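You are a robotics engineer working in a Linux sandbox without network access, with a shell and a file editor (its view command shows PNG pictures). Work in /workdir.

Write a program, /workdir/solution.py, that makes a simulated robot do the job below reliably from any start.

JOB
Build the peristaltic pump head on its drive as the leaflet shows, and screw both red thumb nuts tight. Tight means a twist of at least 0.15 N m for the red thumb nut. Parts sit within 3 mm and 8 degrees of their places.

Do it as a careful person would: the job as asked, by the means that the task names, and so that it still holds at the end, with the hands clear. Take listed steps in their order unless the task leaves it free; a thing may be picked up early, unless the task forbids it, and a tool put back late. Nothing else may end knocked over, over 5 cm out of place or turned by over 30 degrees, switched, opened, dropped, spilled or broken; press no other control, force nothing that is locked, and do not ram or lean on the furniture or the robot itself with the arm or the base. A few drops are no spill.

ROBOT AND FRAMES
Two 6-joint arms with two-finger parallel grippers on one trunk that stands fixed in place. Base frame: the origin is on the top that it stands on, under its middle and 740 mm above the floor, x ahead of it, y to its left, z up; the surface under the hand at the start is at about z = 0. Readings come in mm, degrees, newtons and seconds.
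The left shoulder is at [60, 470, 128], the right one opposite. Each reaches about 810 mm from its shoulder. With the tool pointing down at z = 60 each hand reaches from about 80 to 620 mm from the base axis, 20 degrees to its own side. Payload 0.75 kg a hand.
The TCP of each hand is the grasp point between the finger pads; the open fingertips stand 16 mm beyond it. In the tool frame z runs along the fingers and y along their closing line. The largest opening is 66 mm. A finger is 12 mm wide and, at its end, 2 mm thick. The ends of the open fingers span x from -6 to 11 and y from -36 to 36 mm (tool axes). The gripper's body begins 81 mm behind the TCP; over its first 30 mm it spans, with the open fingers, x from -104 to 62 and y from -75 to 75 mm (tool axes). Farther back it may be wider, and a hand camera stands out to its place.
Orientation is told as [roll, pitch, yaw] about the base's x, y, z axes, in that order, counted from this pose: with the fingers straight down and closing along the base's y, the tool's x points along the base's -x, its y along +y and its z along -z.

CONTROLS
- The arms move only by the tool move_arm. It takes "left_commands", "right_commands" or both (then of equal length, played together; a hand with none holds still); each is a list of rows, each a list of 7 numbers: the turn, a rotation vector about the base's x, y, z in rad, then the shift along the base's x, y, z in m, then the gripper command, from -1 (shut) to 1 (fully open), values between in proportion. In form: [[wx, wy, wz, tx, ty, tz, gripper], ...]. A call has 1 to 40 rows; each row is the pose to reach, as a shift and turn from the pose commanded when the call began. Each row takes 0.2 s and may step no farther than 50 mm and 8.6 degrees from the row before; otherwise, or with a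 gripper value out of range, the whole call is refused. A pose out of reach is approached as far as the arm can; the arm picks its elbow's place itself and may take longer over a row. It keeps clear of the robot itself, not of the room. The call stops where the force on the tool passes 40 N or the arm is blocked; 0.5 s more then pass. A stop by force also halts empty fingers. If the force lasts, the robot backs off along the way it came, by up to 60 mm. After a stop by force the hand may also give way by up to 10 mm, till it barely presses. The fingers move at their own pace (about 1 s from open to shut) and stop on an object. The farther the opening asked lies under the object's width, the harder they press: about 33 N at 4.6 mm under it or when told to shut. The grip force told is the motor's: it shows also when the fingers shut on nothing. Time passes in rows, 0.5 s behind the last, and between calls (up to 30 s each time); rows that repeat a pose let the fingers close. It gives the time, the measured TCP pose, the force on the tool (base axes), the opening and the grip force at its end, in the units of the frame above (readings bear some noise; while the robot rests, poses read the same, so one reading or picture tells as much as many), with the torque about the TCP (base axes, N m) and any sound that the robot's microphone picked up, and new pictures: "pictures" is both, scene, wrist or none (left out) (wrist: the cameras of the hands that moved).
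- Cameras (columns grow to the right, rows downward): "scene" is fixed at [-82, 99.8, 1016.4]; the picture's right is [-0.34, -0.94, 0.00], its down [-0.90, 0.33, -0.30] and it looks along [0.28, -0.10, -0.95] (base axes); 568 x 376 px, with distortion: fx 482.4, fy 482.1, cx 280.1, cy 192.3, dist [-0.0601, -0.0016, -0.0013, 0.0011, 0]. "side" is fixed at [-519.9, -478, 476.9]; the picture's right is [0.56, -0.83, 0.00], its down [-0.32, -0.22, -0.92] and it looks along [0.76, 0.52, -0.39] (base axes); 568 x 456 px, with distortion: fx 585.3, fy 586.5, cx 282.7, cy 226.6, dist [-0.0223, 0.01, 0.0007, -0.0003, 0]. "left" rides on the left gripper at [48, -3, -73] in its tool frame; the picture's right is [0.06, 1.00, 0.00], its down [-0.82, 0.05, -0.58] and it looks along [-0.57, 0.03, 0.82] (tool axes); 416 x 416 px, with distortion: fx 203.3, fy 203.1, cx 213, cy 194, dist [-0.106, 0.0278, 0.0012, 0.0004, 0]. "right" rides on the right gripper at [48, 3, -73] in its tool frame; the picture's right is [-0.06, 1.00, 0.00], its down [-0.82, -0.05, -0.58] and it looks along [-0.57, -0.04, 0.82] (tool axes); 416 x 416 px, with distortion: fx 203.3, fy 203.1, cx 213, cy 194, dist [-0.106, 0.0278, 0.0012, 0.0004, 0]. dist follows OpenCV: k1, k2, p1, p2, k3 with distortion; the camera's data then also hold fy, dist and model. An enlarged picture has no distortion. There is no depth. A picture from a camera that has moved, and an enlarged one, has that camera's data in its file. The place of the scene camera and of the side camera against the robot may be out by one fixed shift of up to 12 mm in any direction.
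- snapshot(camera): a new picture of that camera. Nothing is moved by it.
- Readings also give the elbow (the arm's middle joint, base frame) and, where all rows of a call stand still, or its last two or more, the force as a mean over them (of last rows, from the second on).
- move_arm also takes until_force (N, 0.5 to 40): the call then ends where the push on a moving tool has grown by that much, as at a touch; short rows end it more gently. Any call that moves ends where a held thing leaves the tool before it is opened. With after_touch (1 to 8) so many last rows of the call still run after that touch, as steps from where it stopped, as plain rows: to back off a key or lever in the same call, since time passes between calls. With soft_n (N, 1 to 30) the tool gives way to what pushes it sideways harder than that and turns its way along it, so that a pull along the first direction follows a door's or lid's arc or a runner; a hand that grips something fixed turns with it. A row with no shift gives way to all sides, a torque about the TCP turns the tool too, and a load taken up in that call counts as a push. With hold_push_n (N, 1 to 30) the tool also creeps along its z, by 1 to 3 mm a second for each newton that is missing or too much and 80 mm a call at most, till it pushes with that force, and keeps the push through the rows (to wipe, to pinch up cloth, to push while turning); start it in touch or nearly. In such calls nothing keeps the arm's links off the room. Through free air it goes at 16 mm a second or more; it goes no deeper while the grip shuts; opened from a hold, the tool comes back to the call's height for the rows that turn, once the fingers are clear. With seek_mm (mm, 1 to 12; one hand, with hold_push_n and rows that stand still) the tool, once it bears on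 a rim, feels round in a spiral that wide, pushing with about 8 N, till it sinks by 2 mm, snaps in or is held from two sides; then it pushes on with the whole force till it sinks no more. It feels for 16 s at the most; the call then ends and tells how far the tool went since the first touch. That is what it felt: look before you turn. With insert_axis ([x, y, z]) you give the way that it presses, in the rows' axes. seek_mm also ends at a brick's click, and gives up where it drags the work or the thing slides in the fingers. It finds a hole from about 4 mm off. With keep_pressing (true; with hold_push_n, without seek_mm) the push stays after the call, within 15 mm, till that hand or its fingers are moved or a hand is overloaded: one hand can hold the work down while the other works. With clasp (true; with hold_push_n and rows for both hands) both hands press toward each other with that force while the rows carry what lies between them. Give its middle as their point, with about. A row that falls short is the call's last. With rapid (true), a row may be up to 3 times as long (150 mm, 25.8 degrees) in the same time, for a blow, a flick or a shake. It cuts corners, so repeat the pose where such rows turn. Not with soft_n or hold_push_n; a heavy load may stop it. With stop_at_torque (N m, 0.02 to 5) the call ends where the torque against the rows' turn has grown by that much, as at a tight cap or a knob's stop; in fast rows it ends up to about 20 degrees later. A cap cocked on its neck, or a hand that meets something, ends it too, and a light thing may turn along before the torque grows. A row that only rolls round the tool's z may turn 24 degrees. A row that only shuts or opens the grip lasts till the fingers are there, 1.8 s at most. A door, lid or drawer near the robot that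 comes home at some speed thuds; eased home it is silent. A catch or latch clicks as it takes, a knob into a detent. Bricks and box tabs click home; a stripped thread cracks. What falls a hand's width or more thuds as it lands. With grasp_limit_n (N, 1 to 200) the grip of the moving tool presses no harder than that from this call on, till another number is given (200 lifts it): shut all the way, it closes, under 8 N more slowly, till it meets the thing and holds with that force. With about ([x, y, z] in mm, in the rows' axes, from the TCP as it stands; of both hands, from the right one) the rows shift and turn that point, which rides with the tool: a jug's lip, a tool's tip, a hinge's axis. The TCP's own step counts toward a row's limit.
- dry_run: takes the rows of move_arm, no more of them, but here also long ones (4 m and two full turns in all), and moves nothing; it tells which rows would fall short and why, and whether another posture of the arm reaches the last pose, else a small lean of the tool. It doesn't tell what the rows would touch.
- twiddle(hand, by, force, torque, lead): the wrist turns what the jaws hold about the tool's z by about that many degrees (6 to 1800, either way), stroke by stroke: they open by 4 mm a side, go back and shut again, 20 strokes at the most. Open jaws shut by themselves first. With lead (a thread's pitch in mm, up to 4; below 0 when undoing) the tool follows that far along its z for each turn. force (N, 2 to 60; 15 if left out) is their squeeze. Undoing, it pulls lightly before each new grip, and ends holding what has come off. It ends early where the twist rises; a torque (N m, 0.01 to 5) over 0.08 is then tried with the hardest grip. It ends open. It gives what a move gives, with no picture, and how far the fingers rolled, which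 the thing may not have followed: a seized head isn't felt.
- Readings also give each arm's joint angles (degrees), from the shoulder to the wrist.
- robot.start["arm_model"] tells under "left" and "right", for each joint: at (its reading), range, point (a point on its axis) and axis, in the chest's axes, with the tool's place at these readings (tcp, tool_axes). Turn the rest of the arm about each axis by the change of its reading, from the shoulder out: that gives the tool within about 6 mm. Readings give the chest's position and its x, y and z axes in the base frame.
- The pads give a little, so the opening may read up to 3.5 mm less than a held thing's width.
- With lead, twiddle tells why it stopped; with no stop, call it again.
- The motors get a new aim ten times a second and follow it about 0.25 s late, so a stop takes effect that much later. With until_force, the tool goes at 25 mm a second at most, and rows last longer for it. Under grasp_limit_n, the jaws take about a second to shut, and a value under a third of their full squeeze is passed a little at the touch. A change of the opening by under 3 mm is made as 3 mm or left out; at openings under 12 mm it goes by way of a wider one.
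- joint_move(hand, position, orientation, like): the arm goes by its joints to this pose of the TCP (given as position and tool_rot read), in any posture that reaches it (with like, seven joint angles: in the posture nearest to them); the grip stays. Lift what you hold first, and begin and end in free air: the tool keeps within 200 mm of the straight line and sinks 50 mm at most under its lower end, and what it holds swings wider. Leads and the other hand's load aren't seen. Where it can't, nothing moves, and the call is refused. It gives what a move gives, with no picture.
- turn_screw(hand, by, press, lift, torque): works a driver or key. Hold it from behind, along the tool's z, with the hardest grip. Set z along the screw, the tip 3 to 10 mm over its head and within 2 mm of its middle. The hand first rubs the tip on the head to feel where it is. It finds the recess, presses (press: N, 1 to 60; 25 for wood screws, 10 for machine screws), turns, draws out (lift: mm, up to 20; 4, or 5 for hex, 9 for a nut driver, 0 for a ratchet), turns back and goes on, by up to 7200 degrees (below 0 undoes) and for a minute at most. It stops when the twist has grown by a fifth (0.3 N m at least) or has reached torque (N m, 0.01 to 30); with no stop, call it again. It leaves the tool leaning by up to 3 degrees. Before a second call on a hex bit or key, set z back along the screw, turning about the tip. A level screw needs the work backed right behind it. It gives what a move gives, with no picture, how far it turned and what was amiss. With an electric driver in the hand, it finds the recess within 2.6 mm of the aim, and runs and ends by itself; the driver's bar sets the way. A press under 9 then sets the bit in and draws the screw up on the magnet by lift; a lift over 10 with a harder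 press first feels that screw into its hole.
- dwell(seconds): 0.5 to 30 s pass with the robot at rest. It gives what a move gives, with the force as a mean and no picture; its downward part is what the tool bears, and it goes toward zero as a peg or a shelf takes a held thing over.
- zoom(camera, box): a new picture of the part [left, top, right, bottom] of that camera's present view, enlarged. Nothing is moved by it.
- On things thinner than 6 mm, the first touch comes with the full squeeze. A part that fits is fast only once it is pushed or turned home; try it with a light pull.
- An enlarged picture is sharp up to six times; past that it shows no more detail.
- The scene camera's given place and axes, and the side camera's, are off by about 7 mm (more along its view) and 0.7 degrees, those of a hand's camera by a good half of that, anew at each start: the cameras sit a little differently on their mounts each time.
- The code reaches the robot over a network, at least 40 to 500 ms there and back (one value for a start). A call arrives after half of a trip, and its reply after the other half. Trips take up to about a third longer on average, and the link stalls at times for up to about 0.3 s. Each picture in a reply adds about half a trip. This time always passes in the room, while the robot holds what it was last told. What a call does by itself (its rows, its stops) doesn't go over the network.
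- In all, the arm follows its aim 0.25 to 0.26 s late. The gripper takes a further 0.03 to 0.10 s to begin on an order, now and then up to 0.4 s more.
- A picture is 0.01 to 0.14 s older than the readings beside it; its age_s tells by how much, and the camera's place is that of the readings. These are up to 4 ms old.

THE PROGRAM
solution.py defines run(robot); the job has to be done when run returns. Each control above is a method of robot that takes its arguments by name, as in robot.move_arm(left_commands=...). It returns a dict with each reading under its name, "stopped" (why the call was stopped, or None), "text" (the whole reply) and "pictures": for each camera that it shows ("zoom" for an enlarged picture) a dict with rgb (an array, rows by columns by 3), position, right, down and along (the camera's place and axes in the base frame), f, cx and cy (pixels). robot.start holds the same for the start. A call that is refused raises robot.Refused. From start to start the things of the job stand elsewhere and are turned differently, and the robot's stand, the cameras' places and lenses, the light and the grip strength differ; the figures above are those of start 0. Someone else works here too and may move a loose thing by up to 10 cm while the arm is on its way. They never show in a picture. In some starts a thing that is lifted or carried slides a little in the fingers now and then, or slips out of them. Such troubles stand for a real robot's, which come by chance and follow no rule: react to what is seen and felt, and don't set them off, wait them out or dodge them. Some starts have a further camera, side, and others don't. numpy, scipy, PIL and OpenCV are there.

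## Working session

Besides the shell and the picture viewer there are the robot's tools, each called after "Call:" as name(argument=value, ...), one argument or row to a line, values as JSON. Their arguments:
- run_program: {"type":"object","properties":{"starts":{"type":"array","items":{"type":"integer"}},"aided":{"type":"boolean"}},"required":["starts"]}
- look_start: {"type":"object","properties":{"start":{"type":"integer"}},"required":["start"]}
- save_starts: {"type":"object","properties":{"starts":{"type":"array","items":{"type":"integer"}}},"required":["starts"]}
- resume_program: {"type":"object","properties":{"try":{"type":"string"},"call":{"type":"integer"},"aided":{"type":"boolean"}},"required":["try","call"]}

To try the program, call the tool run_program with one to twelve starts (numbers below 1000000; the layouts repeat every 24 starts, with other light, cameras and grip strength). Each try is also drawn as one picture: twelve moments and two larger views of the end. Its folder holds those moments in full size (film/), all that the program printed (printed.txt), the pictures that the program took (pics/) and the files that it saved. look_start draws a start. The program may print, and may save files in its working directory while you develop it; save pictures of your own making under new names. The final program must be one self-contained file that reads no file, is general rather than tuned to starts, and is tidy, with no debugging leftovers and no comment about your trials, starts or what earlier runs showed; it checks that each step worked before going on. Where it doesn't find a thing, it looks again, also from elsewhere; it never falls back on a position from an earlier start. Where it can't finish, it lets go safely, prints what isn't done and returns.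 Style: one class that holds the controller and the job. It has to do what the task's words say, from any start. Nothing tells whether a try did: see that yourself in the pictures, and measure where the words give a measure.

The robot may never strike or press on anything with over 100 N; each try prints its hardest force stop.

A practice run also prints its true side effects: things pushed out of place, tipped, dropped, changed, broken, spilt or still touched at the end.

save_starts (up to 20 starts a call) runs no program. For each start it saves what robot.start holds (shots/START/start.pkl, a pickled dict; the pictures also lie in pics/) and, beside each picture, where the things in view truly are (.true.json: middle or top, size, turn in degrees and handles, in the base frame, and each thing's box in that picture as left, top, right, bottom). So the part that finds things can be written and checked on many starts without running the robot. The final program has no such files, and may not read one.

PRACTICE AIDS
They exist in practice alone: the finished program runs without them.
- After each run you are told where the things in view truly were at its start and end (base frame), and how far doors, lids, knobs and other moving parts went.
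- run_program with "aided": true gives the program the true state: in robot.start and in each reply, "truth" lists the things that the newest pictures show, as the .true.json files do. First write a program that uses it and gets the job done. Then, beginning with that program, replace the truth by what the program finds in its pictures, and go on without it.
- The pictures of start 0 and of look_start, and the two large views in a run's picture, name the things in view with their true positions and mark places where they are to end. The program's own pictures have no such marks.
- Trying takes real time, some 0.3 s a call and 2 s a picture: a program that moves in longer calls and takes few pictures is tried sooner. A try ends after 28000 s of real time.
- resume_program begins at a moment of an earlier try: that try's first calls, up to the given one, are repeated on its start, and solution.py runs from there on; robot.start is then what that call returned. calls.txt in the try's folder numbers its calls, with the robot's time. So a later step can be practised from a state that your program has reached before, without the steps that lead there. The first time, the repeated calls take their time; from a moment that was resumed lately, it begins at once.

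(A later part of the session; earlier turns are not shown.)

```bash
cd /workdir && cat src/0_head.py src/c_arms.py src/e_planning.py devtail.py
```

```text
"""Builds the peristaltic pump head on its drive and tightens both thumb nuts."""

from functools import lru_cache
from types import SimpleNamespace

import cv2
import numpy as np
from scipy.ndimage import gaussian_filter1d
from scipy.optimize import least_squares
from scipy.spatial.transform import Rotation

UP = np.array([0.0, 0.0, 1.0])




# ---------------------------------------------------------------- the arms

FINGERTIP, PAD, FULL_OPENING = 16.0, 3.9, 66.0       # tool z of the tips, tool x of their middle
DOWN = np.diag([-1.0, 1.0, -1.0])
# How far an arm may differ from its readings: six joints, its foot's shift and its foot's tilt.
ARM_SPREAD = np.concatenate([np.radians([1.5, 0.7, 0.7, 3.5, 2.5, 3.0]), [6.0, 4.0, 1.5], np.radians([0.35, 0.35])])


def new_arm(name, start):
    model = start["arm_model"][name]
    chest = frame(np.array(start["chest axes"], float).T, start["chest position"])
    moving = [i for i, (low, high) in enumerate(model["range"]) if high > low]
    points = carry(chest, np.array(model["point"])[moving])
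    tool = chest @ frame(Rotation.from_matrix(np.array(model["tool_axes"]).T).as_matrix(), model["tcp"])
    shoulder, elbow, wrist = points[1], points[2], points[4]
    arm = SimpleNamespace(
        name=name, side=np.sign(shoulder[1]), moving=moving, rest=np.radians(model["at"])[moving], points=points,
        axes=unit(np.array(model["axis"])[moving] @ chest[:3, :3].T), tool=tool, shoulder=shoulder,
        upper=np.linalg.norm(elbow - shoulder), fore=np.linalg.norm(wrist - elbow),
        hand=np.linalg.norm(tool[:3, 3] - wrist), errors=np.zeros(len(ARM_SPREAD)), asked=FULL_OPENING, load=None,
        lead=np.zeros(6), guard=new_thing("guard", frame(None, shoulder * [1, 1, 0])))
    take_readings(arm, start)
    arm.mount = inverse(arm.read) @ view_of(start["pictures"][name]).pose
    arm.lens = view_of(start["pictures"][name])
    return arm


def take_readings(arm, reply):
    rot = Rotation.from_euler("xyz", reply[arm.name + "_tool_rot"], degrees=True).as_matrix() @ DOWN
    arm.read = frame(rot, reply[arm.name + "_position"])
    arm.joints = solve(arm, arm.read, np.radians(reply[arm.name + "_joint angles"])[arm.moving])
    arm.opening = reply[arm.name + "_gripper_width"]
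    arm.force = np.array(reply[arm.name + "_ft_force"], float)


def forward(arm, joints):
    """The tool's pose at these joint angles, and how it moves with each of them."""
    chain, points, axes = np.eye(4), [], []
    for point, axis, angle in zip(arm.points, arm.axes, joints - arm.rest):
        points.append(chain[:3, :3] @ point + chain[:3, 3])
        axes.append(chain[:3, :3] @ axis)
        rot = turn(axis * angle)
        chain = chain @ frame(rot, point - rot @ point)
    pose = chain @ arm.tool
    return pose, np.vstack([np.cross(axes, pose[:3, 3] - np.array(points)).T, np.transpose(axes)])


def solve(arm, pose, joints):
    """The joint angles near the given ones that put the tool at a pose."""
    lengths = np.array([1, 1, 1, 200, 200, 200.0])
    for _ in range(12):
        now, slope = forward(arm, joints)
        miss, slope = gap(now, pose) * lengths, slope * lengths[:, None]
        if np.abs(miss).max() < 0.01:
            break
        joints = joints + np.clip(np.linalg.solve(slope.T @ slope + 25 * np.eye(6), slope.T @ miss), -0.3, 0.3)
    return joints


def foot_error(arm, errors):
    rot = turn([errors[9], errors[10], 0.0])
    return frame(rot, arm.shoulder - rot @ arm.shoulder + errors[6:9])


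def true_pose(arm, joints=None, errors=None):
    """Where the tool really is at these joint readings."""
    joints = arm.joints if joints is None else joints
    errors = arm.errors if errors is None else errors
    return foot_error(arm, errors) @ forward(arm, joints + errors[:6])[0]


def joints_along(arm, poses):
    """What the joints will read along a path of true poses."""
    joints, stations = arm.joints + arm.errors[:6], []
    for pose in poses:
        joints = solve(arm, inverse(foot_error(arm, arm.errors)) @ pose, joints)
        stations.append(joints - arm.errors[:6])
    return stations


def play(arm, joints):
    """How far each joint's command has to run ahead before the joint follows; the shoulder's grows with its load."""
    wrist = carry(forward(arm, joints)[0], [0, 0, -arm.hand])
    return np.radians([0.12, 0.25 + 0.0017 * np.hypot(*(wrist - arm.shoulder)[:2]), 0.38, 0.12, 0.2, 0.18])


def commands(arm, stations):
    """The commanded poses that take the joints through stations, after the present one, and the last lead."""
    lead, last, poses = arm.lead, arm.joints, [forward(arm, arm.joints + arm.lead)[0]]
    for joints in stations:
        before, limit = last + lead, play(arm, joints)
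        lead, last = np.clip(lead + 8 * (joints - last), -limit, limit), joints
        step = gap(poses[-1], forward(arm, last + lead)[0])
        count = 1 + int(max(np.linalg.norm(step[:3]) / 44, np.linalg.norm(step[3:]) / 0.135))
        poses += [forward(arm, aim)[0] for aim in np.linspace(before, last + lead, count + 1)[1:]]
    return poses, lead


def rows_of(poses, opening):
    """The rows that lead from the first of some commanded poses through the others."""
    grip, rows, last = float(np.clip(2 * opening / FULL_OPENING - 1, -1, 1)), [], np.zeros(3)
    for pose in poses[1:]:
        shift, spin = np.split(gap(poses[0], pose), 2)
        last = min(spin, spin - 2 * np.pi * unit(spin), key=lambda way: np.linalg.norm(way - last))
        rows.append([*last.tolist(), *(shift / 1000).tolist(), grip])
    return rows


def trimmed(arm, miss, point):
    """Joint readings that take up a small miss at a point of the tool, sparing the joints that stick most."""
    pose, slope = forward(arm, arm.joints + arm.errors[:6])
    slope[:3] += np.cross(slope[3:].T, pose[:3, :3] @ point).T
    weights = 1 / np.array([0.25, 0.25, 1.0, 0.01, 0.01, 0.007])
    slope, stiffness = slope * weights[:, None], np.diag(np.radians([2, 0.5, 1, 2, 2, 2]) ** -2.0)
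    return arm.joints + np.linalg.solve(slope.T @ slope + stiffness, slope.T @ (miss * weights))


def posture(arm, pose):
    """How the arm stands, elbow up, with its tool at a pose (mm and degrees)."""
    shoulder = arm.shoulder + arm.errors[6:9]
    wrist = pose[:3, 3] - arm.hand * pose[:3, 2]
    reach = wrist - shoulder
    span, heading = np.linalg.norm(reach), np.arctan2(reach[1], reach[0])
    across = np.array([-np.sin(heading), np.cos(heading), 0.0])
    raised = np.arccos(np.clip((arm.upper ** 2 + span ** 2 - arm.fore ** 2) / (2 * arm.upper * span), -1, 1))
    elbow = shoulder + turn(-raised * across) @ reach * arm.upper / span
    forearm = unit(wrist - elbow)
    hinge = unit(cross(forearm, pose[:3, 2]))
    return SimpleNamespace(
        shoulder=shoulder, elbow=elbow, wrist=wrist, span=span, heading=np.degrees(heading),
        bend=np.degrees(np.arccos(np.clip(forearm @ pose[:3, 2], -1, 1))),
        twist=np.degrees(np.arccos(np.clip(hinge @ across, -1, 1))),
        roll=np.degrees(np.arctan2(hinge @ pose[:3, 0], hinge @ pose[:3, 1])))


def strain(arm, pose):
    """How awkward a pose is for an arm: 0 is easy, and infinite is out of its reach."""
    stand = posture(arm, pose)
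    spare = arm.upper + arm.fore - stand.span
    if spare < 12 or stand.span < 130 or not 15 < stand.bend < 119 or stand.twist > 75 or abs(stand.roll) > 158:
        return np.inf
    return (max(0.0, 45 - spare) / 12) ** 2 + (max(0.0, abs(stand.roll) - 100) / 40) ** 2 + (stand.twist / 45) ** 2


def tool_pose(position, yaw, swing=(0.0, 0.0, 0.0)):
    return frame(turn(swing) @ about_z(yaw) @ DOWN, position)


def glide(arm, start, goal, pace=30.0):
    """Poses along a straight line; the hand turns whichever way its wrist allows."""
    ends = []
    for pose in (start, goal):
        swing, stand = swing_between(-UP, pose[:3, 2]), posture(arm, pose)
        yaw = yaw_of(turn(-swing) @ pose[:3, :3] @ DOWN)
        heading = wrap(stand.heading + 90 * arm.side) - 90 * arm.side
        ends.append(np.concatenate([pose[:3, 3], swing, [heading - stand.roll + wrap(yaw - heading + stand.roll)]]))
    change = ends[1] - ends[0]
    count = max(np.linalg.norm(change[:3]) / pace, (np.degrees(np.linalg.norm(change[3:6])) + abs(change[6])) / 7)
    count = max(1, int(np.ceil(count)))
    return [tool_pose(at[:3], at[6], at[3:6]) for at in (ends[0] + change * (i + 1) / count for i in range(count))]


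def finger_shape(opening):
    """The outline of the two fingers as the hand's camera sees it, in the tool's frame."""
    shape, sight = new_shape(), np.array([-4.0, 0.0, 9.0])
    for side in (1, -1):
        near, far, root, outer, flank = ((x, side * (opening / 2 + y), z) for x, y, z in (
            (8.8, -0.05, 16), (-1.0, -0.15, 15.8), (-21.2, 5.55, -40), (8.8, 1.75, 16), (11.6, 7.85, 2)))
        for start, end, out, pitch in ((near, far, (0, -side, 0), 1.0), (far, root, (0, -side, 0), 2.0),
                                       (outer, flank, (1, 0, 0), 1.0)):
            step = unit(np.subtract(end, start))
            add_line(shape, start + step, end - step, out + sight, out - sight, DARK, pitch=pitch)
    return shape


def finger_solids(opening, side):
    """One finger, from its root to its tip, in the tool's frame."""
    levels = [(-81, -30, 30, 5, 30), (-45, -25, 30, 5, 28), (-14, -12, 15, 1, 15), (4, -6, 11.3, 0, 7),
              (FINGERTIP, -4, 9, 0, 2)]
    sizes = [(x0, x1, *sorted((side * (opening / 2 + y0), side * (opening / 2 + y1)))) for _, x0, x1, y0, y1 in levels]
    return [solid("box", levels[i][0], levels[i + 1][0], sizes[i], sizes[i + 1]) for i in range(len(levels) - 1)]


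HAND_BODY = skin([solid("box", -115, -81, (-32, 32, -75, 75)), solid("box", -100, -70, (32, 62, -17, 17)),
                  solid("box", -165, -103, (-104, -32, -27, 27)), solid("box", -215, -115, (-35, 35, -35, 35))], 14.0)


@lru_cache(maxsize=None)
def hand_shape(opening):
    """The fingers as screens, and the hand's skin with the room that each of its points needs."""
    fingers = [finger_solids(opening, side) for side in (1, -1)]
    points = np.vstack([skin(finger[2:], 3.5) for finger in fingers] + [skin(finger[:2], 10.0) for finger in fingers]
                       + [HAND_BODY])
    return SimpleNamespace(fingers=[body(*finger) for finger in fingers], skin=points,
                           room=np.interp(-points[:, 2], [-5, 20, 80], [0.0, 1.0, 5.0]))


def camera_mount(arm, view):
    """The camera's pose on the hand, from where a picture shows the fingers; None if they aren't made out."""
    shape = finger_shape(view.opening)
    view = SimpleNamespace(**{**vars(view), "pose": arm.mount, "screens": []})
    points, _, out, _, _ = outline(shape, arm.mount[:3, 3])
    points, out = points[points[:, 2] > -5], out[points[:, 2] > -5]
    shifts = np.stack(np.meshgrid(*[np.arange(-12.0, 13)] * 3), axis=-1).reshape(-1, 1, 3)
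    light = np.log(cv2.GaussianBlur(view.rgb.mean(2), (0, 0), 1.5) + 15)
    beside, within = (sampled(light, project(view, points + step * unit(out) + shifts)) for step in (1.5, -1.5))
    guess = frame(None, shifts[np.minimum(beside - within, 0.6).mean(1).argmax(), 0])
    fit = fit_shape(shape, guess, view, (2.0, 1.0, 0.6), (8, 8, 8, 0.6, 0.6, 0.6))
    return inverse(fit.pose) @ arm.mount if fit.share > 0.7 and fit.count > 50 else None


def calibrate(arms, sightings):
    """Set the arms' errors so that all sightings of the drive agree, and give the drive's pose."""
    def unpacked(values):
        errors = {arm.name: part * ARM_SPREAD for arm, part in zip(arms, values[3:].reshape(len(arms), -1))}
        return frame(about_z(values[2]), (values[0], values[1], 0.0)), errors

    def residuals(values):
        drive, errors = unpacked(values)
        return np.concatenate([values[3:]] + [
            gap(drive, true_pose(seen.arm, seen.joints, errors[seen.arm.name]) @ seen.in_tool) / seen.spread
            for seen in sightings])

    last = true_pose(sightings[-1].arm, sightings[-1].joints) @ sightings[-1].in_tool
    start = np.concatenate([last[:2, 3], [yaw_of(last)]] + [arm.errors / ARM_SPREAD for arm in arms])
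    drive, errors = unpacked(least_squares(residuals, start, loss="soft_l1", f_scale=2.0).x)
    for arm in arms:
        arm.errors = errors[arm.name]
    return drive


def sighting(view, fit):
    spread = np.hypot(fit.error, [0.4, 0.4, 0.4, 0.25, 0.25, 0.25])
    return SimpleNamespace(arm=view.arm, joints=view.joints, in_tool=inverse(view.tool) @ fit.pose,
                           spread=np.concatenate([spread[:3], np.radians(spread[3:])]))


def placed(view):
    """A hand camera's view, put where the arm's calibration says it was taken."""
    view.tool = true_pose(view.arm, view.joints)
    view.pose = view.tool @ view.arm.mount
    view.screens = [(finger, view.tool, 0.6) for finger in hand_shape(round(view.opening)).fingers]
    return view
# ---------------------------------------------------------------- planning grips and routes

def grip_table(point, depth, across, width, play, yaws, leans, cost=0.0):
    """Ways to hold a part: this point of it lies between the pads, depth above the fingertips."""
    grips = []
    for lean in leans:
        for yaw in yaws:
            rot = about_z(yaw) @ turn([0.0, np.radians(lean), 0.0]) @ DOWN
            grips.append(SimpleNamespace(
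                tool=frame(rot, point - rot @ [across, 0.0, FINGERTIP - depth]), yaw=yaw, lean=lean,
                style=(width, depth, lean), width=width, opening=min(FULL_OPENING, width + 2 * play), cost=cost + (abs(lean) / 15) ** 1.5))
    return grips


ALL_ROUND, LEANS = range(0, 360, 15), (0, 15, -15, 30, -30, 45, -45)
GRIPS = {
    "rotor": (grip_table((0, 0, 20), 7, 2.0, 21.0, 6, range(45, 360, 90), [0])
              + grip_table((0, 0, 3), 2, 2.5, 58.0, 4, ALL_ROUND, LEANS[:5], 4.0)),
    "roller": grip_table((0, 0, 12), 7, 2.5, 16.0, 6, ALL_ROUND, LEANS),
    "plate": grip_table((0, 0, 5), 4, 2.5, 58.0, 4, ALL_ROUND, LEANS[:5]),
    "cassette": grip_table((0, 62, 16), 9, 2.5, 24.0, 7, (90, 270), LEANS[:5]),
    "nut": grip_table((0, 0, 9.5), 6, 0.5, 20.4, 6, ALL_ROUND, LEANS),
}
SYMMETRY = {"rotor": 90, "roller": 15, "plate": 90, "cassette": 360, "nut": 15}
STANDOFF, WIDE_BERTH, TRAVEL_HEIGHT = 45.0, 22.0, 190.0


def backed_off(tool, length):
    return tool @ frame(None, (0, 0, -length))


def raised(pose, height):
    return frame(pose[:3, :3], pose[:3, 3] + height * UP)


def room(arm, tool, opening, things, load=None, floor=0.0):
    """How far (mm) the hand, what it holds and the forearm stay from the table and the things."""
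    hand, stand = hand_shape(round(opening)), posture(arm, tool)
    points = [carry(tool, hand.skin), np.linspace(stand.elbow, stand.wrist, 12)]
    needs = [hand.room, np.full(12, 40.0)]
    if load:
        points.append(carry(tool @ load.in_tool, load.shape.skin))
        needs.append(np.zeros(len(load.shape.skin)))
    points, needs = np.vstack(points), np.concatenate(needs)
    least = min(WIDE_BERTH + 20, (points[:, 2] - floor - needs).min())
    for thing in things:
        near = ((points - middle_of(thing)) ** 2).sum(1) < (thing.shape.radius + thing.doubt + least + needs) ** 2
        if near.any():
            apart = distance(thing.shape.solids, carry(inverse(thing.pose), points[near]))
            least = min(least, (apart - needs[near]).min() - thing.doubt)
    return least


def hold_cost(arm, part, pose, tool, opening, things, clear):
    """What speaks against holding a part that lies at a pose; clear tells the hand's way from there into the open."""
    stations = [tool, clear(tool, STANDOFF / 3), clear(tool, STANDOFF)]
    cost = max(strain(arm, station) for station in stations)
    if cost == np.inf or any(np.linalg.norm(gap(tool, bar) * [1, 1, 1, 60, 60, 60]) < 12 for bar in part.barred):
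        return np.inf
    floor = lowest(part.shape, pose)
    least = min(room(arm, station, opening, things, floor=floor if floor < 4 else 0.0) for station in stations)
    if least < 0.5:
        return np.inf
    return cost + 12 / (least + 0.5) + max(0.0, 6 - room(arm, tool, opening, [arm.guard], floor=-50)) / 1.5


def best_put(arm, part, in_tool, opening, places, things):
    """The cost and pose of the easiest way to put a held part at one of some places, and that place."""
    grip = inverse(in_tool)
    poses = [(place @ frame(about_z(spin)), place) for place in places for spin in range(0, 360, SYMMETRY[part.kind])]
    return min([(hold_cost(arm, part, pose, pose @ grip, opening, things, raised), pose, place) for pose, place in poses]
               + [(np.inf, None, None)], key=lambda option: option[0])


def best_transfer(arms, part, places, things, square=False):
    """The best way in which one hand can take a part and put it at one of some places; None if there is none."""
    styles, best = {}, SimpleNamespace(cost=np.inf)
    for grip in GRIPS[part.kind]:
        if not (square and grip.lean):
            styles.setdefault((grip.style, grip.yaw % SYMMETRY[part.kind]), []).append(grip)
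    for grips in sorted(styles.values(), key=lambda grips: grips[0].cost):
        for arm in arms if grips[0].cost < best.cost else []:
            cost, grip = min(((grip.cost + hold_cost(arm, part, part.pose, part.pose @ grip.tool, grip.opening,
                                                     things, backed_off), grip) for grip in grips), key=lambda pair: pair[0])
            if cost < best.cost:
                cost += best_put(arm, part, inverse(grip.tool), grip.opening, places, things)[0]
                if cost < best.cost:
                    best = SimpleNamespace(arm=arm, grip=grip, cost=cost)
    return best if best.cost < np.inf else None


def free_spots(table, radius, arms, things):
    """Bare places on the table, those first that are roomy and that both hands reach."""
    bare = cv2.distanceTransform((table > 0.4).astype(np.uint8), cv2.DIST_L2, 5)[::3, ::3] * CELL
    points = np.pad(GROUND[::3, ::3][bare > radius + 6], ((0, 0), (0, 1)), constant_values=3.0)
    free = np.min([distance(thing.shape.solids, carry(inverse(thing.pose), points)) - thing.doubt for thing in things], axis=0)
    reach = np.max([np.linalg.norm((points - arm.shoulder)[:, :2], axis=1) for arm in arms], axis=0)
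    spots = []
    for index in np.argsort(np.maximum(reach - 520, 0) - np.minimum(free - radius, 50)):
        if free[index] > radius + 12 and all(np.linalg.norm(points[index] - spot) > 30 for spot in spots):
            spots.append(points[index])
            if len(spots) == 12:
                break
    return [spot * [1, 1, 0] for spot in spots]


def within_reach(arm, position, yaw):
    """An easy pose with the fingers down, as near as may be to the one asked for."""
    easy = np.array([220.0, 200.0 * arm.side, position[2]])
    for share in np.linspace(0, 1, 21):
        for change in (0, 30, -30, 60, -60, 90, -90, 135, -135, 180):
            pose = tool_pose(position + share * (easy - position), yaw + change)
            if strain(arm, pose) < 3:
                yield pose


def route(arm, goal, opening, things):
    """A path to a pose that gives everything a wide berth, except as it begins and ends; None if there is none."""
    start, chance, things = true_pose(arm), np.random.default_rng(0), [*things, arm.guard]
    ends = [(pose[:3, 3], room(arm, pose, opening, things, arm.load)) for pose in (start, goal)]

    def leg(first, last, berth):
        least = np.inf
        for pose in glide(arm, first, last, 12.0):
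            free = room(arm, pose, opening, things, arm.load)
            need = min([berth] + [at_end - 1.5 + 0.15 * np.linalg.norm(pose[:3, 3] - end) for end, at_end in ends])
            if free < need or (strain(arm, pose) == np.inf and np.linalg.norm(pose[:3, 3] - ends[0][0]) > 30):
                return None
            least = min(least, free)
        return glide(arm, first, last, float(np.clip(1.2 * least, 12, 36)))

    def over(pose, scatter):
        height = max(TRAVEL_HEIGHT - pose[2, 3], 0.0)
        stop = raised(pose, height * (1 - scatter * chance.random()))
        return nudged(stop, scatter * chance.normal(size=6) * [45, 45, 25, 0.15, 0.15, 0.3])

    for attempt in range(400):
        scatter, stops = min(max(attempt - 1, 0) / 25, 1.0), [start, goal]
        if attempt:
            stops[1:1] = [over(start, scatter), over(goal, scatter)]
        if attempt and attempt % 2 == 0:
            middle = (stops[1][:3, 3] + stops[2][:3, 3]) / 2 + scatter * chance.normal(size=3) * [90, 70, 20]
            middle[2] = max(middle[2], TRAVEL_HEIGHT)
            stops.insert(2, next(within_reach(arm, middle, yaw_of(stops[chance.integers(1, 3)][:3, :3] @ DOWN)), start))
        path = []
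        for first, last in zip(stops, stops[1:]):
            poses = leg(first, last, WIDE_BERTH if attempt < 150 else WIDE_BERTH / 2)
            if poses is None:
                break
            path += poses
        else:
            return path
    return None


import pickle, time, traceback, functools
class Logged:
    def __init__(s, robot):
        s._r = robot; s.start = robot.start; s.Refused = robot.Refused; s.log = [dict(call='start', r=robot.start)]; s.n = 0; s.lines = []; s.depth = 0
    def __getattr__(s, name):
        f = getattr(s._r, name)
        def g(**k):
            s.n += 1
            try: r = f(**k)
            except s.Refused as e:
                s.log.append(dict(call=name, n=s.n, k=k, refused=str(e))); s.say('REFUSED', name, str(e)[:200]); raise
            s.log.append(dict(call=name, n=s.n, k=k, r=r))
            if name not in ('move_arm', 'zoom', 'snapshot', 'dry_run'): s.say(name, k, r['text'][:0], r.get('stopped'))
            return r
        return g
    def say(s, *a): s.lines.append('%3d ' % s.n + ' ' * s.depth + ' '.join(str(x) for x in a))
    def note(s, tag, **k): s.log.append(dict(call='note', n=s.n, tag=tag, **k))
    def save(s):
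        pickle.dump(s.log, open('log.pkl', 'wb')); open('trace.txt', 'w').write('\n'.join(s.lines) + '\n')
R = None
np.set_printoptions(precision=1, suppress=True, linewidth=200)
DEG = np.array([1, 1, 1] + [57.3] * 3)
def brief(x):
    if isinstance(x, SimpleNamespace):
        if hasattr(x, 'shoulder'): return x.name[0].upper()
        if hasattr(x, 'share'): return 'fit %.2f/%d' % (x.share, x.count)
        if hasattr(x, 'kind'): return '%s%s' % (x.kind, x.pose[:3, 3])
        if hasattr(x, 'style'): return 'grip%s/%d' % (x.style, x.yaw)
        return '.'
    if isinstance(x, np.ndarray): return str(x[:3, 3]) if x.shape == (4, 4) else str(x) if x.size < 7 else '.'
    if isinstance(x, float): return '%.1f' % x
    if isinstance(x, (list, tuple)): return '[%s]' % ' '.join(brief(y) for y in x) if len(x) < 4 else '[%d]' % len(x)
    if isinstance(x, dict): return '.'
    return str(x)
def traced(name, f):
    @functools.wraps(f)
    def g(self, *a, **k):
        R.say('>' + name, *[brief(x) for x in a]); R.depth += 1
        try: r = f(self, *a, **k)
        finally: R.depth -= 1
        if r is not None: R.say('<' + name, brief(r))
        return r
    return g
def instrument():
    global fit_shape, best_fit, calibrate
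    quiet = {'refresh', 'heard', 'others', 'screens', 'slide', 'seen_by', 'look', 'zoom', 'loose', 'move', 'steer', 'set_jaws'}
    for n, f in list(vars(PumpBuilder).items()):
        if callable(f) and n[0] != '_' and n not in quiet: setattr(PumpBuilder, n, traced(n, f))
    fp = PumpBuilder.fit_part
    def fit_part(self, kind): checkpoint(self); return fp(self, kind)
    PumpBuilder.fit_part = fit_part
    so = PumpBuilder.screw_on
    def screw_on(self, arm, goal, seat): checkpoint(self, (arm.name, goal, seat)); return so(self, arm, goal, seat)
    PumpBuilder.screw_on = screw_on
    mv = PumpBuilder.steer
    def steer(self, arm, st, opening=None, hold=1, **o):
        p0 = true_pose(arm); r = mv(self, arm, st, opening, hold, **o); p = true_pose(arm)
        R.say('mv', len(st), 'went', gap(p0, p)[:3], 'off', gap(true_pose(arm, st[-1]), p) * DEG, 'F', arm.force, 'w', arm.opening, *o.values(), (r or '')[13:70])
        return r
    PumpBuilder.steer = steer
    state = dict(inside=0); fs, bf, cb = fit_shape, best_fit, calibrate
    def rec(kind, guess, view, r, t0):
        R.say('fit', kind, '%.2f/%d' % (r.share, r.count), 'at', r.pose[:3, 3], 'yaw %.1f tilt %.1f' % (yaw_of(r.pose), tilt_of(r.pose)), 'd', gap(guess, r.pose) * DEG, 'err', np.array2string(r.error, precision=2), '%.1fs' % (time.process_time() - t0))
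        m = r.match
        if m: R.note('fit', kind=kind, rgb=view.rgb.astype(np.uint8), px=project(view, carry(r.pose, m.points)), good=(np.abs(misses(m, r.pose)) < m.slack) & (m.weight > .25), share=r.share, pose=r.pose, guess=guess,
                     view={k: v for k, v in vars(view).items() if k in ('pose', 'focal', 'centre', 'dist', 'opening', 'tool')})
    def fit_shape(shape, guess, view, *a):
        t0 = time.process_time(); r = fs(shape, guess, view, *a)
        if not state['inside']: rec(([k for k, v in SHAPES.items() if v is shape] + ['fingers'])[0], guess, view, r, t0)
        return r
    def best_fit(kind, guesses, view, *a):
        t0 = time.process_time(); state['inside'] += 1
        try: r = bf(kind, guesses, view, *a)
        finally: state['inside'] -= 1
        rec(kind + '*', guesses[0], view, r, t0); return r
    def calibrate(arms, sightings):
        d = cb(arms, sightings)
        R.say('cal', d[:2, 3], '%.1f' % yaw_of(d), *[gap(d, true_pose(s.arm, s.joints) @ s.in_tool) * DEG for s in sightings[-3:]]); return d
    globals().update(fit_shape=fit_shape, best_fit=best_fit, calibrate=calibrate)
def checkpoint(B, extra=None):
    R.say('CHECKPOINT', R.n + BASE_CALL); pickle.dump(({k: v for k, v in vars(B).items() if k != 'robot'}, extra), open('ckpt_%d.pkl' % (R.n + BASE_CALL), 'wb'))
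def restore(B, path):
    global BASE_CALL
    d, extra = pickle.load(open(path, 'rb')); vars(B).update(d); BASE_CALL = int(path.split('_')[-1][:-4])
    for t in B.things + [a.load for a in B.arms if a.load]: t.shape = SHAPES[t.kind]
    return extra
BASE_CALL = 0
def run(robot):
    global R
    R = Logged(robot); instrument(); B = PumpBuilder.__new__(PumpBuilder) if 'RESUME' in globals() else PumpBuilder(R); B.robot = R
    try: dev(B)
    except Exception: R.say(traceback.format_exc()); print(traceback.format_exc()[-200:])
    finally:
        R.say('cpu %.0f' % time.process_time()); R.save()
        pickle.dump({k: v for k, v in vars(B).items() if k != 'robot'}, open('state.pkl', 'wb'))
def dev(B): B.build()
```

```bash
cd /workdir && cat src/b_parts.py src/d_finding.py
```

```text
# ---------------------------------------------------------------- the parts (mm)

DECK = 66.0                      # height of the drive's top
COLLAR, SHAFT_TOP, STUD_TOP = DECK + 3.2, DECK + 49.7, DECK + 36.2
STUD, DOWELS = (0.0, 64.0), ((42.0, -26.0), (-42.0, -26.0))
PINS = ((21.0, 0.0), (0.0, 21.0), (-21.0, 0.0), (0.0, -21.0))
ROTOR_DISC, ROTOR_HUB, ROTOR_PIN = 6.0, 25.7, 32.0
SLAB = 6.0                       # height of the rest's slab


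def disc_shape(radius, height, chamfer, tint):
    shape = new_shape()
    profile = [(0, 0), (radius - chamfer, 0), (radius, chamfer), (radius, height - chamfer),
               (radius - chamfer, height), (0, height)]
    add_turned(shape, (0, 0), profile, tint, creases=(3,))
    return finished(shape)


def rotor_shape():
    shape = disc_shape(29.0, ROTOR_DISC, 0.5, BLUE)
    shape.rough = disc_shape(29.0, ROTOR_DISC, 0.5, BLUE)
    add_turned(shape, (0, 0), [(0, ROTOR_DISC), (10.5, ROTOR_DISC), (10.5, ROTOR_HUB), (0, ROTOR_HUB)],
               ANY, creases=(2,), bare=(1,))
    shape.walls.pop()
    for quarter, pin in enumerate(PINS):
        add_pin(shape, pin, 2.5, ROTOR_DISC, ROTOR_PIN, 1.0)
        side = about_z(90 * quarter)
        add_line(shape, side @ [5.3, -4.5, ROTOR_HUB], side @ [5.3, 4.5, ROTOR_HUB], UP, -side[:, 0], ANY, True, 1.0)
    return finished(shape)


def plate_shape():
    shape = disc_shape(29.0, 8.0, 0.47, BLUE)
    shape.rough = disc_shape(29.0, 8.0, 0.47, BLUE)
    for pin in PINS:
        add_bore(shape, pin, 2.92, 0.95, 8.0)
    add_bore(shape, (0, 0), 3.42, 0.95, 8.0)
    return finished(shape)


def roller_shape():
    shape = disc_shape(8.0, 19.0, 0.6, LIGHT)
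    add_bore(shape, (0, 0), 2.73, 1.03, 19.0)
    return finished(shape)


def nut_shape():
    shape = new_shape()
    add_turned(shape, (0, 0), [(0, 0), (7.0, 0), (7.0, 4.5), (10.0, 4.5), (10.0, 14.0), (0, 14.0)], RED, bare=(2,))
    add_bore(shape, (0, 0), 3.35, 0.4, 14.0)
    return finished(shape)


def cassette_shape():
    shape = new_shape()
    outer, inner, height, foot = 49.0, 35.0, 26.0, -35.9
    for level, face, profile in ((height, UP, [(outer, 0), (outer, height), (0, height)]),
                                 (0.0, -UP, [(0, 0), (outer, 0), (outer, height)])):
        on_top = level > 0
        add_line(shape, (-9, 76, level), (9, 76, level), face, (0, 1, 0), DARK, on_top)
        for side, span in ((1, (0, 74)), (-1, (106, 180))):
            add_ring(shape, (0, 0), *profile, DARK, on_top, span)
            add_line(shape, (side * outer, foot, level), (side * outer, 0, level), face, (side, 0, 0), DARK, on_top)
            add_line(shape, (side * 12, 49, level), (side * 12, 72, level), face, (side, 0, 0), DARK, on_top)
            add_line(shape, (side * 48, foot, level), (side * 37, foot, level), face, (0, -1, 0), DARK, on_top)
    add_ring(shape, (0, 0), (outer, height), (inner, height), (inner, 0), ANY, True, (0, 180))
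    for side, dowel in zip((1, -1), DOWELS):
        add_line(shape, (side * inner, -30, height), (side * inner, 0, height), UP, (-side, 0, 0), ANY, True)
        add_line(shape, (side * outer, foot, 1), (side * outer, foot, 25), (0, -1, 0), (side, 0, 0), DARK)
        add_bore(shape, dowel, 2.91, 1.0, height)
        shape.solids += [solid("box", 0, height, (*sorted((side * inner, side * outer)), foot, 0)),
                         solid("box", 12, 23, (*sorted((side * 28.5, side * inner)), foot - 14, 0))]
    add_bore(shape, STUD, 3.35, 1.0, height)
    shape.solids += [solid("arc", 0, height, (inner, outer)), solid("arc", 12, 20, (28.5, inner)),
                     solid("box", 0, height, (-12, 12, 40, 76))]
    return finished(shape)


def housing_shape(profile):
    """The drive's box and collar; the profile (half width, z) runs from the bottom outward, up and back inward."""
    shape = new_shape()
    for quarter in range(4):
        out, along = about_z(90 * quarter).T[:2]
        for before, corner, after in zip(profile, profile[1:], profile[2:]):
            middle = out * (corner[0] + 6 * (quarter % 2)) + (0, 14, corner[1])
            normals = [out * step[1] - UP * step[0] for step in unit(np.diff([before, corner, after], axis=0))]
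            on_deck = corner[1] == DECK
            add_line(shape, middle - 62 * along, middle + 62 * along, *normals, ANY if on_deck else GREY, on_deck, 3.0)
    add_turned(shape, (0, 0), [(0, DECK), (10.7, DECK), (10.7, COLLAR - 0.3), (10.4, COLLAR), (0, COLLAR)], BRASS)
    return shape


def drive_shape():
    """The drive, with its origin on the table under the shaft and its y toward the stud."""
    shape = housing_shape([(0, 5), (68, 5), (70, 9), (70, 59.5), (69.2, 61.6), (66.1, 64), (66.1, DECK), (0, DECK)])
    shape.rough = finished(housing_shape([(0, 5), (69.5, 5), (69, 63), (0, 63)]))
    square, taper = DECK + 23.3, DECK + 26.2
    for quarter in range(4):
        side = about_z(90 * quarter)
        slope = side @ unit([2.9, 0, 1.8])
        add_line(shape, side @ [4.95, 4.95, COLLAR + 1], side @ [4.95, 4.95, square - 1], side[:, 0], side[:, 1], ANY, True)
        add_line(shape, side @ [4.95, -4, square], side @ [4.95, 4, square], side[:, 0], slope, ANY, True)
        add_line(shape, side @ [4.95, -4, COLLAR], side @ [4.95, 4, COLLAR], side[:, 0], UP, ANY, True)
    shape.solids += [solid("box", 9, 59.5, (-70, 70, -62, 90)), solid("box", 5, DECK, (-66, 66, -58, 86)),
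                     solid("box", COLLAR, square, (-4.95, 4.95, -4.95, 4.95)),
                     solid("box", square, taper, (-3.2, 3.2, -3.2, 3.2))]
    add_pin(shape, (0, 0), 2.93, taper, SHAFT_TOP, 1.0)
    add_pin(shape, STUD, 2.93, DECK, STUD_TOP, 1.0)
    for dowel in DOWELS:
        add_pin(shape, dowel, 2.35, DECK, DECK + 14, 0.8)
    return finished(shape)


def mast_shape():
    """The robot's own trunk."""
    shape = new_shape()
    add_turned(shape, (0, 0), [(0, 0), (48, 0), (48, 45), (0, 45)], GREY)
    shape.solids += [solid("cone", 45, 105, (0, 0, 46), (0, 0, 36)), solid("cone", 105, 500, (0, 0, 23), (-150, 0, 23))]
    return finished(shape, 20.0)


def rest_shape():
    """The slab with two pedestals that the plate lies on."""
    shape = new_shape()
    for quarter in range(4):
        (out, along), (half, length) = about_z(90 * quarter).T[:2], ((84, 42), (42, 84))[quarter % 2]
        for level, face in ((0.0, -UP), (SLAB, UP)):
            middle = half * out + level * UP
            add_line(shape, middle - (length - 4) * along, middle + (length - 4) * along, out, face, GREY, pitch=4.0)
    shape.solids += [solid("box", 0, SLAB, (-84, 84, -42, 42))] + [solid("cone", SLAB, 18, (x, 0, 15)) for x in (44, -44)]
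    return finished(shape, 20.0)


SHAPES = {
    "rotor": rotor_shape(), "plate": plate_shape(), "roller": roller_shape(), "nut": nut_shape(),
    "cassette": cassette_shape(), "drive": drive_shape(), "mast": mast_shape(), "rest": rest_shape(),
    "leaflet": body(solid("box", 0, 265, (-210, 210, -96, 96), (-210, 210, 48, 96))),
    "arm foot": body(solid("cone", 0, 22, (0, 0, 110)), solid("cone", 22, 85, (0, 0, 72)),
                     solid("cone", 85, 175, (0, 0, 50))),
    "guard": body(solid("cone", 0, 88, (0, 0, 120))),       # round an arm's foot, where the robot may refuse to go
}


def new_thing(kind, pose, doubt=0.0, loose=False):
    """Something in the room; doubt tells by how much (mm) it may be out of that pose."""
    return SimpleNamespace(kind=kind, shape=SHAPES[kind], pose=pose, doubt=doubt, loose=loose, barred=[])


def middle_of(thing):
    return carry(thing.pose, thing.shape.middle)


def lowest(shape, pose):
    return carry(pose, shape.skin)[:, 2].min()


# ---------------------------------------------------------------- finding things

CELL = 4.0
GROUND = np.stack(np.meshgrid(np.arange(-440, 680, CELL), np.arange(-640, 640, CELL), indexing="ij"), axis=-1)
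COLOUR = {"rotor": "blue", "plate": "blue", "roller": "light", "nut": "red"}
# The patch that a thing of each colour makes: its height, and its least and greatest size (square mm).
PATCHES = {"blue": (14, 900, 4500), "light": (10, 130, 600), "red": (8, 90, 650), "brass": (COLLAR, 50, 900)}
# How a part may lie if it isn't upright: its tilt, and the step in which the tilt's direction is tried (degrees).
LIES = {"rotor": ((25, 60), (105, 45), (180, 360)), "plate": ((20, 60),), "roller": ((90, 30),),
        "nut": ((90, 30), (180, 360))}
SURE, LIKELY = 0.72, 0.5          # shares of an outline that must show in the pictures


def chroma(view):
    """Red against green, blue against green, and brightness, as logarithms."""
    red, green, blue = cv2.split(np.log(cv2.GaussianBlur(view.rgb, (0, 0), 0.8) + 6))
    return np.dstack([red - green, blue - green, green])


def table_colour(view):
    values = chroma(view).reshape(-1, 3)
    values = values[(values[:, 2] > 4.2) & (np.abs(values[:, 1]) < 0.25)]
    return np.median(values[values[:, 0] < np.percentile(values[:, 0], 10) + 0.08], axis=0)


def colours(view):
    """Masks of the colours that tell the things from the table and from each other."""
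    if view.masks is None:
        red, blue, light = cv2.split(chroma(view) - view.arm.table.astype(np.float32))
        table = (red < 0.11) & (np.abs(blue) < 0.13) & (light > -1.0)
        if table.mean() > 0.03:
            light -= np.median(light[table])
        view.masks = {"table": table & (light > -0.7), "blue": (blue - 0.5 * red > 0.38) & (light > -1.3),
                      "red": (red > 0.55) & (blue > -0.35), "brass": (blue < -0.36) & (red > 0.25),
                      "light": (red >= 0.11) & (red < 0.45) & (np.abs(blue) < 0.25) & (light > -0.45),
                      "dark": (light < -0.65) & (blue < 0.3) & (red < 0.55)}
    return view.masks


def blobs(view, colour):
    """The middles of those patches of a colour that have the size of a thing, the most steeply seen first."""
    level, least, most = PATCHES[colour]
    mask = cv2.morphologyEx(colours(view)[colour].astype(np.uint8), cv2.MORPH_CLOSE, np.ones((3, 3)))
    _, _, stats, centres = cv2.connectedComponentsWithStats(mask)
    found = []
    for area, centre in zip(stats[1:, cv2.CC_STAT_AREA], centres[1:]):
        way, right, down = rays(view, centre + [(0, 0), (1, 0), (0, 1)])
        size = area * np.linalg.norm(cross(right - way, down - way)) * ((view.pose[2, 3] - level) / way[2]) ** 2
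        if area >= 12 and way[2] < -0.6 and least < size < most:
            found.append((way[2], tuple(centre)))
    return [centre for _, centre in sorted(found)]


def chart(views, colour, level, screens):
    """A map of a level plane: 1 where the views show this colour, -1 where another, 0 where none sees it."""
    points = np.dstack([GROUND, np.full(GROUND.shape[:2], level)])
    votes, weights = 0.0, 1e-3
    for view in views:
        clear = np.ones(view.rgb.shape[:2], np.float32)
        for shape, pose, _ in [*screens, *view.screens]:
            corners = carry(pose, shape.skin)
            corners = corners[(corners - view.pose[:3, 3]) @ view.pose[:3, 2] > 5]
            if len(corners):
                cv2.fillConvexPoly(clear, cv2.convexHull(project(view, corners).astype(np.int32)), 0)
        pixels = project(view, points)
        weight = sampled(clear, pixels) * np.maximum(unit(view.pose[:3, 3] - points)[..., 2] - 0.45, 0) ** 2
        votes = votes + weight * sampled(2 * colours(view)[colour].astype(np.float32) - 1, pixels)
        weights = weights + weight
    return (votes / weights).astype(np.float32)


def best_match(ground, stencil, radius):
    """The pose at which a map agrees best with a stencil (weights as a function of x and y), and how well."""
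    steps = np.arange(-(radius // CELL), radius // CELL + 1) * CELL
    cells = np.stack(np.meshgrid(steps, steps, [0.0], indexing="ij"), axis=-1)[:, :, 0]
    best = (-1.0, None)
    for yaw in range(0, 360, 3):
        weights = stencil(cells @ about_z(yaw)).astype(np.float32)
        scores = cv2.filter2D(ground, -1, weights / np.abs(weights).sum(), borderType=cv2.BORDER_CONSTANT)
        cell = np.unravel_index(scores.argmax(), scores.shape)
        if scores[cell] > best[0]:
            best = (float(scores[cell]), frame(about_z(yaw), (*GROUND[cell], 0.0)))
    return best


def leaflet_stencil(points):
    """Bare table before the leaflet's front edge and beside its corners, and none behind the edge."""
    aside, behind = np.abs(points[..., 0]) - 210, points[..., 1] + 96
    return ((aside < 0) * ((-24 < behind) & (behind < 0)) - 1.0 * ((aside < 0) & (0 < behind) & (behind < 24))
            + 4.0 * ((4 < aside) & (aside < 40) & (-8 < behind) & (behind < 20)))


def cassette_stencil(points):
    outside = distance(SHAPES["cassette"].solids, points + [0, 0, 25])
    return 1.5 * (outside < -0.5) - 1.0 * ((9 < outside) & (outside < 16))


def rest_stencil(points):
    outside = distance(SHAPES["rest"].solids, points + [0, 0, 1])
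    return 1.0 * ((5 < outside) & (outside < 16)) - 0.8 * (outside < -0.5)


def merit(fit):
    """By how many the edge samples that show outnumber those that don't."""
    return fit.count * (2 - 1 / fit.share) if fit.count else -np.inf


def filled(view, kind, pose):
    """The share of a thing's silhouette that has its colour."""
    shape, inside = SHAPES[kind].rough or SHAPES[kind], np.zeros(view.rgb.shape[:2], np.uint8)
    cv2.fillConvexPoly(inside, cv2.convexHull(np.round(project(view, carry(pose, shape.skin))).astype(np.int32)), 1)
    return colours(view)[COLOUR[kind]][inside > 0].sum() / max(inside.sum(), 1)


def best_fit(kind, guesses, view, reach, spread, screens=()):
    """The best of the fits from several guesses; a disc's pins or holes are tried all round."""
    shape, distinct = SHAPES[kind], []
    fits = [fit_shape(shape, guess, view, (reach, (reach + 2.6) / 2, 2.6), spread, screens) for guess in guesses]
    for fit in sorted(fits, key=merit, reverse=True):
        if len(distinct) < 3 and all(np.linalg.norm(gap(fit.pose, other.pose)[3:]) > 0.15 for other in distinct):
            distinct.append(fit)
    if kind in ("rotor", "plate"):
        spun = [fit_shape(shape, fit.pose @ frame(about_z(yaw)), view, (1.6,), spread, screens)
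                for fit in distinct for yaw in range(-45, 45, 6)]
        distinct = sorted(spun, key=merit)[-3:]
    return max((fit_shape(shape, fit.pose, view, (2.0, 1.0, 0.6), spread, screens) for fit in distinct), key=merit)


def fit_drive(view, pixel):
    x, y, _ = on_level(view, [pixel], COLLAR)[0]
    guesses = [frame(about_z(yaw), (x, y, 0.0)) for yaw in range(0, 360, 15)]
    return best_fit("drive", guesses, view, 12.0, (5, 5, 12, 4, 4, 10))


def recognise(view, colour, pixel, screens):
    """The part that a picture shows at a pixel, upright or however else it lies; None if there is none."""
    def resting(kind, rot):
        shape = SHAPES[kind]
        height = ((shape.middle - shape.skin) @ rot[2]).max() + (12 if kind == "plate" else 0)
        return frame(rot, on_level(view, [pixel], height)[0] - rot @ shape.middle)

    best, kinds = None, [kind for kind in LIES if COLOUR[kind] == colour]
    for askew in (False, True):
        for kind in kinds:
            rots = [turn(np.radians(tilt) * about_z(heading)[0]) for tilt, step in LIES[kind]
                    for heading in range(0, 360, step)] if askew else [np.eye(3)]
            guesses = [pose for pose in (resting(kind, rot) for rot in rots) if filled(view, kind, pose) > 0.45]
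            if guesses:
                spread = (6, 6, 10 if kind == "plate" else 4, *((10, 10) if askew else (1.5, 1.5)), 10)
                fit = best_fit(kind, guesses, view, SHAPES[kind].radius / 5 + 2, spread, screens)
                fit.kind, fit.merit = kind, merit(fit) * (0.8 if askew else 1.0)
                if fit.share > LIKELY and filled(view, kind, fit.pose) > 0.6 and (not best or fit.merit > best.merit):
                    best = fit
        if best and best.share > SURE:
            break
    return best
```

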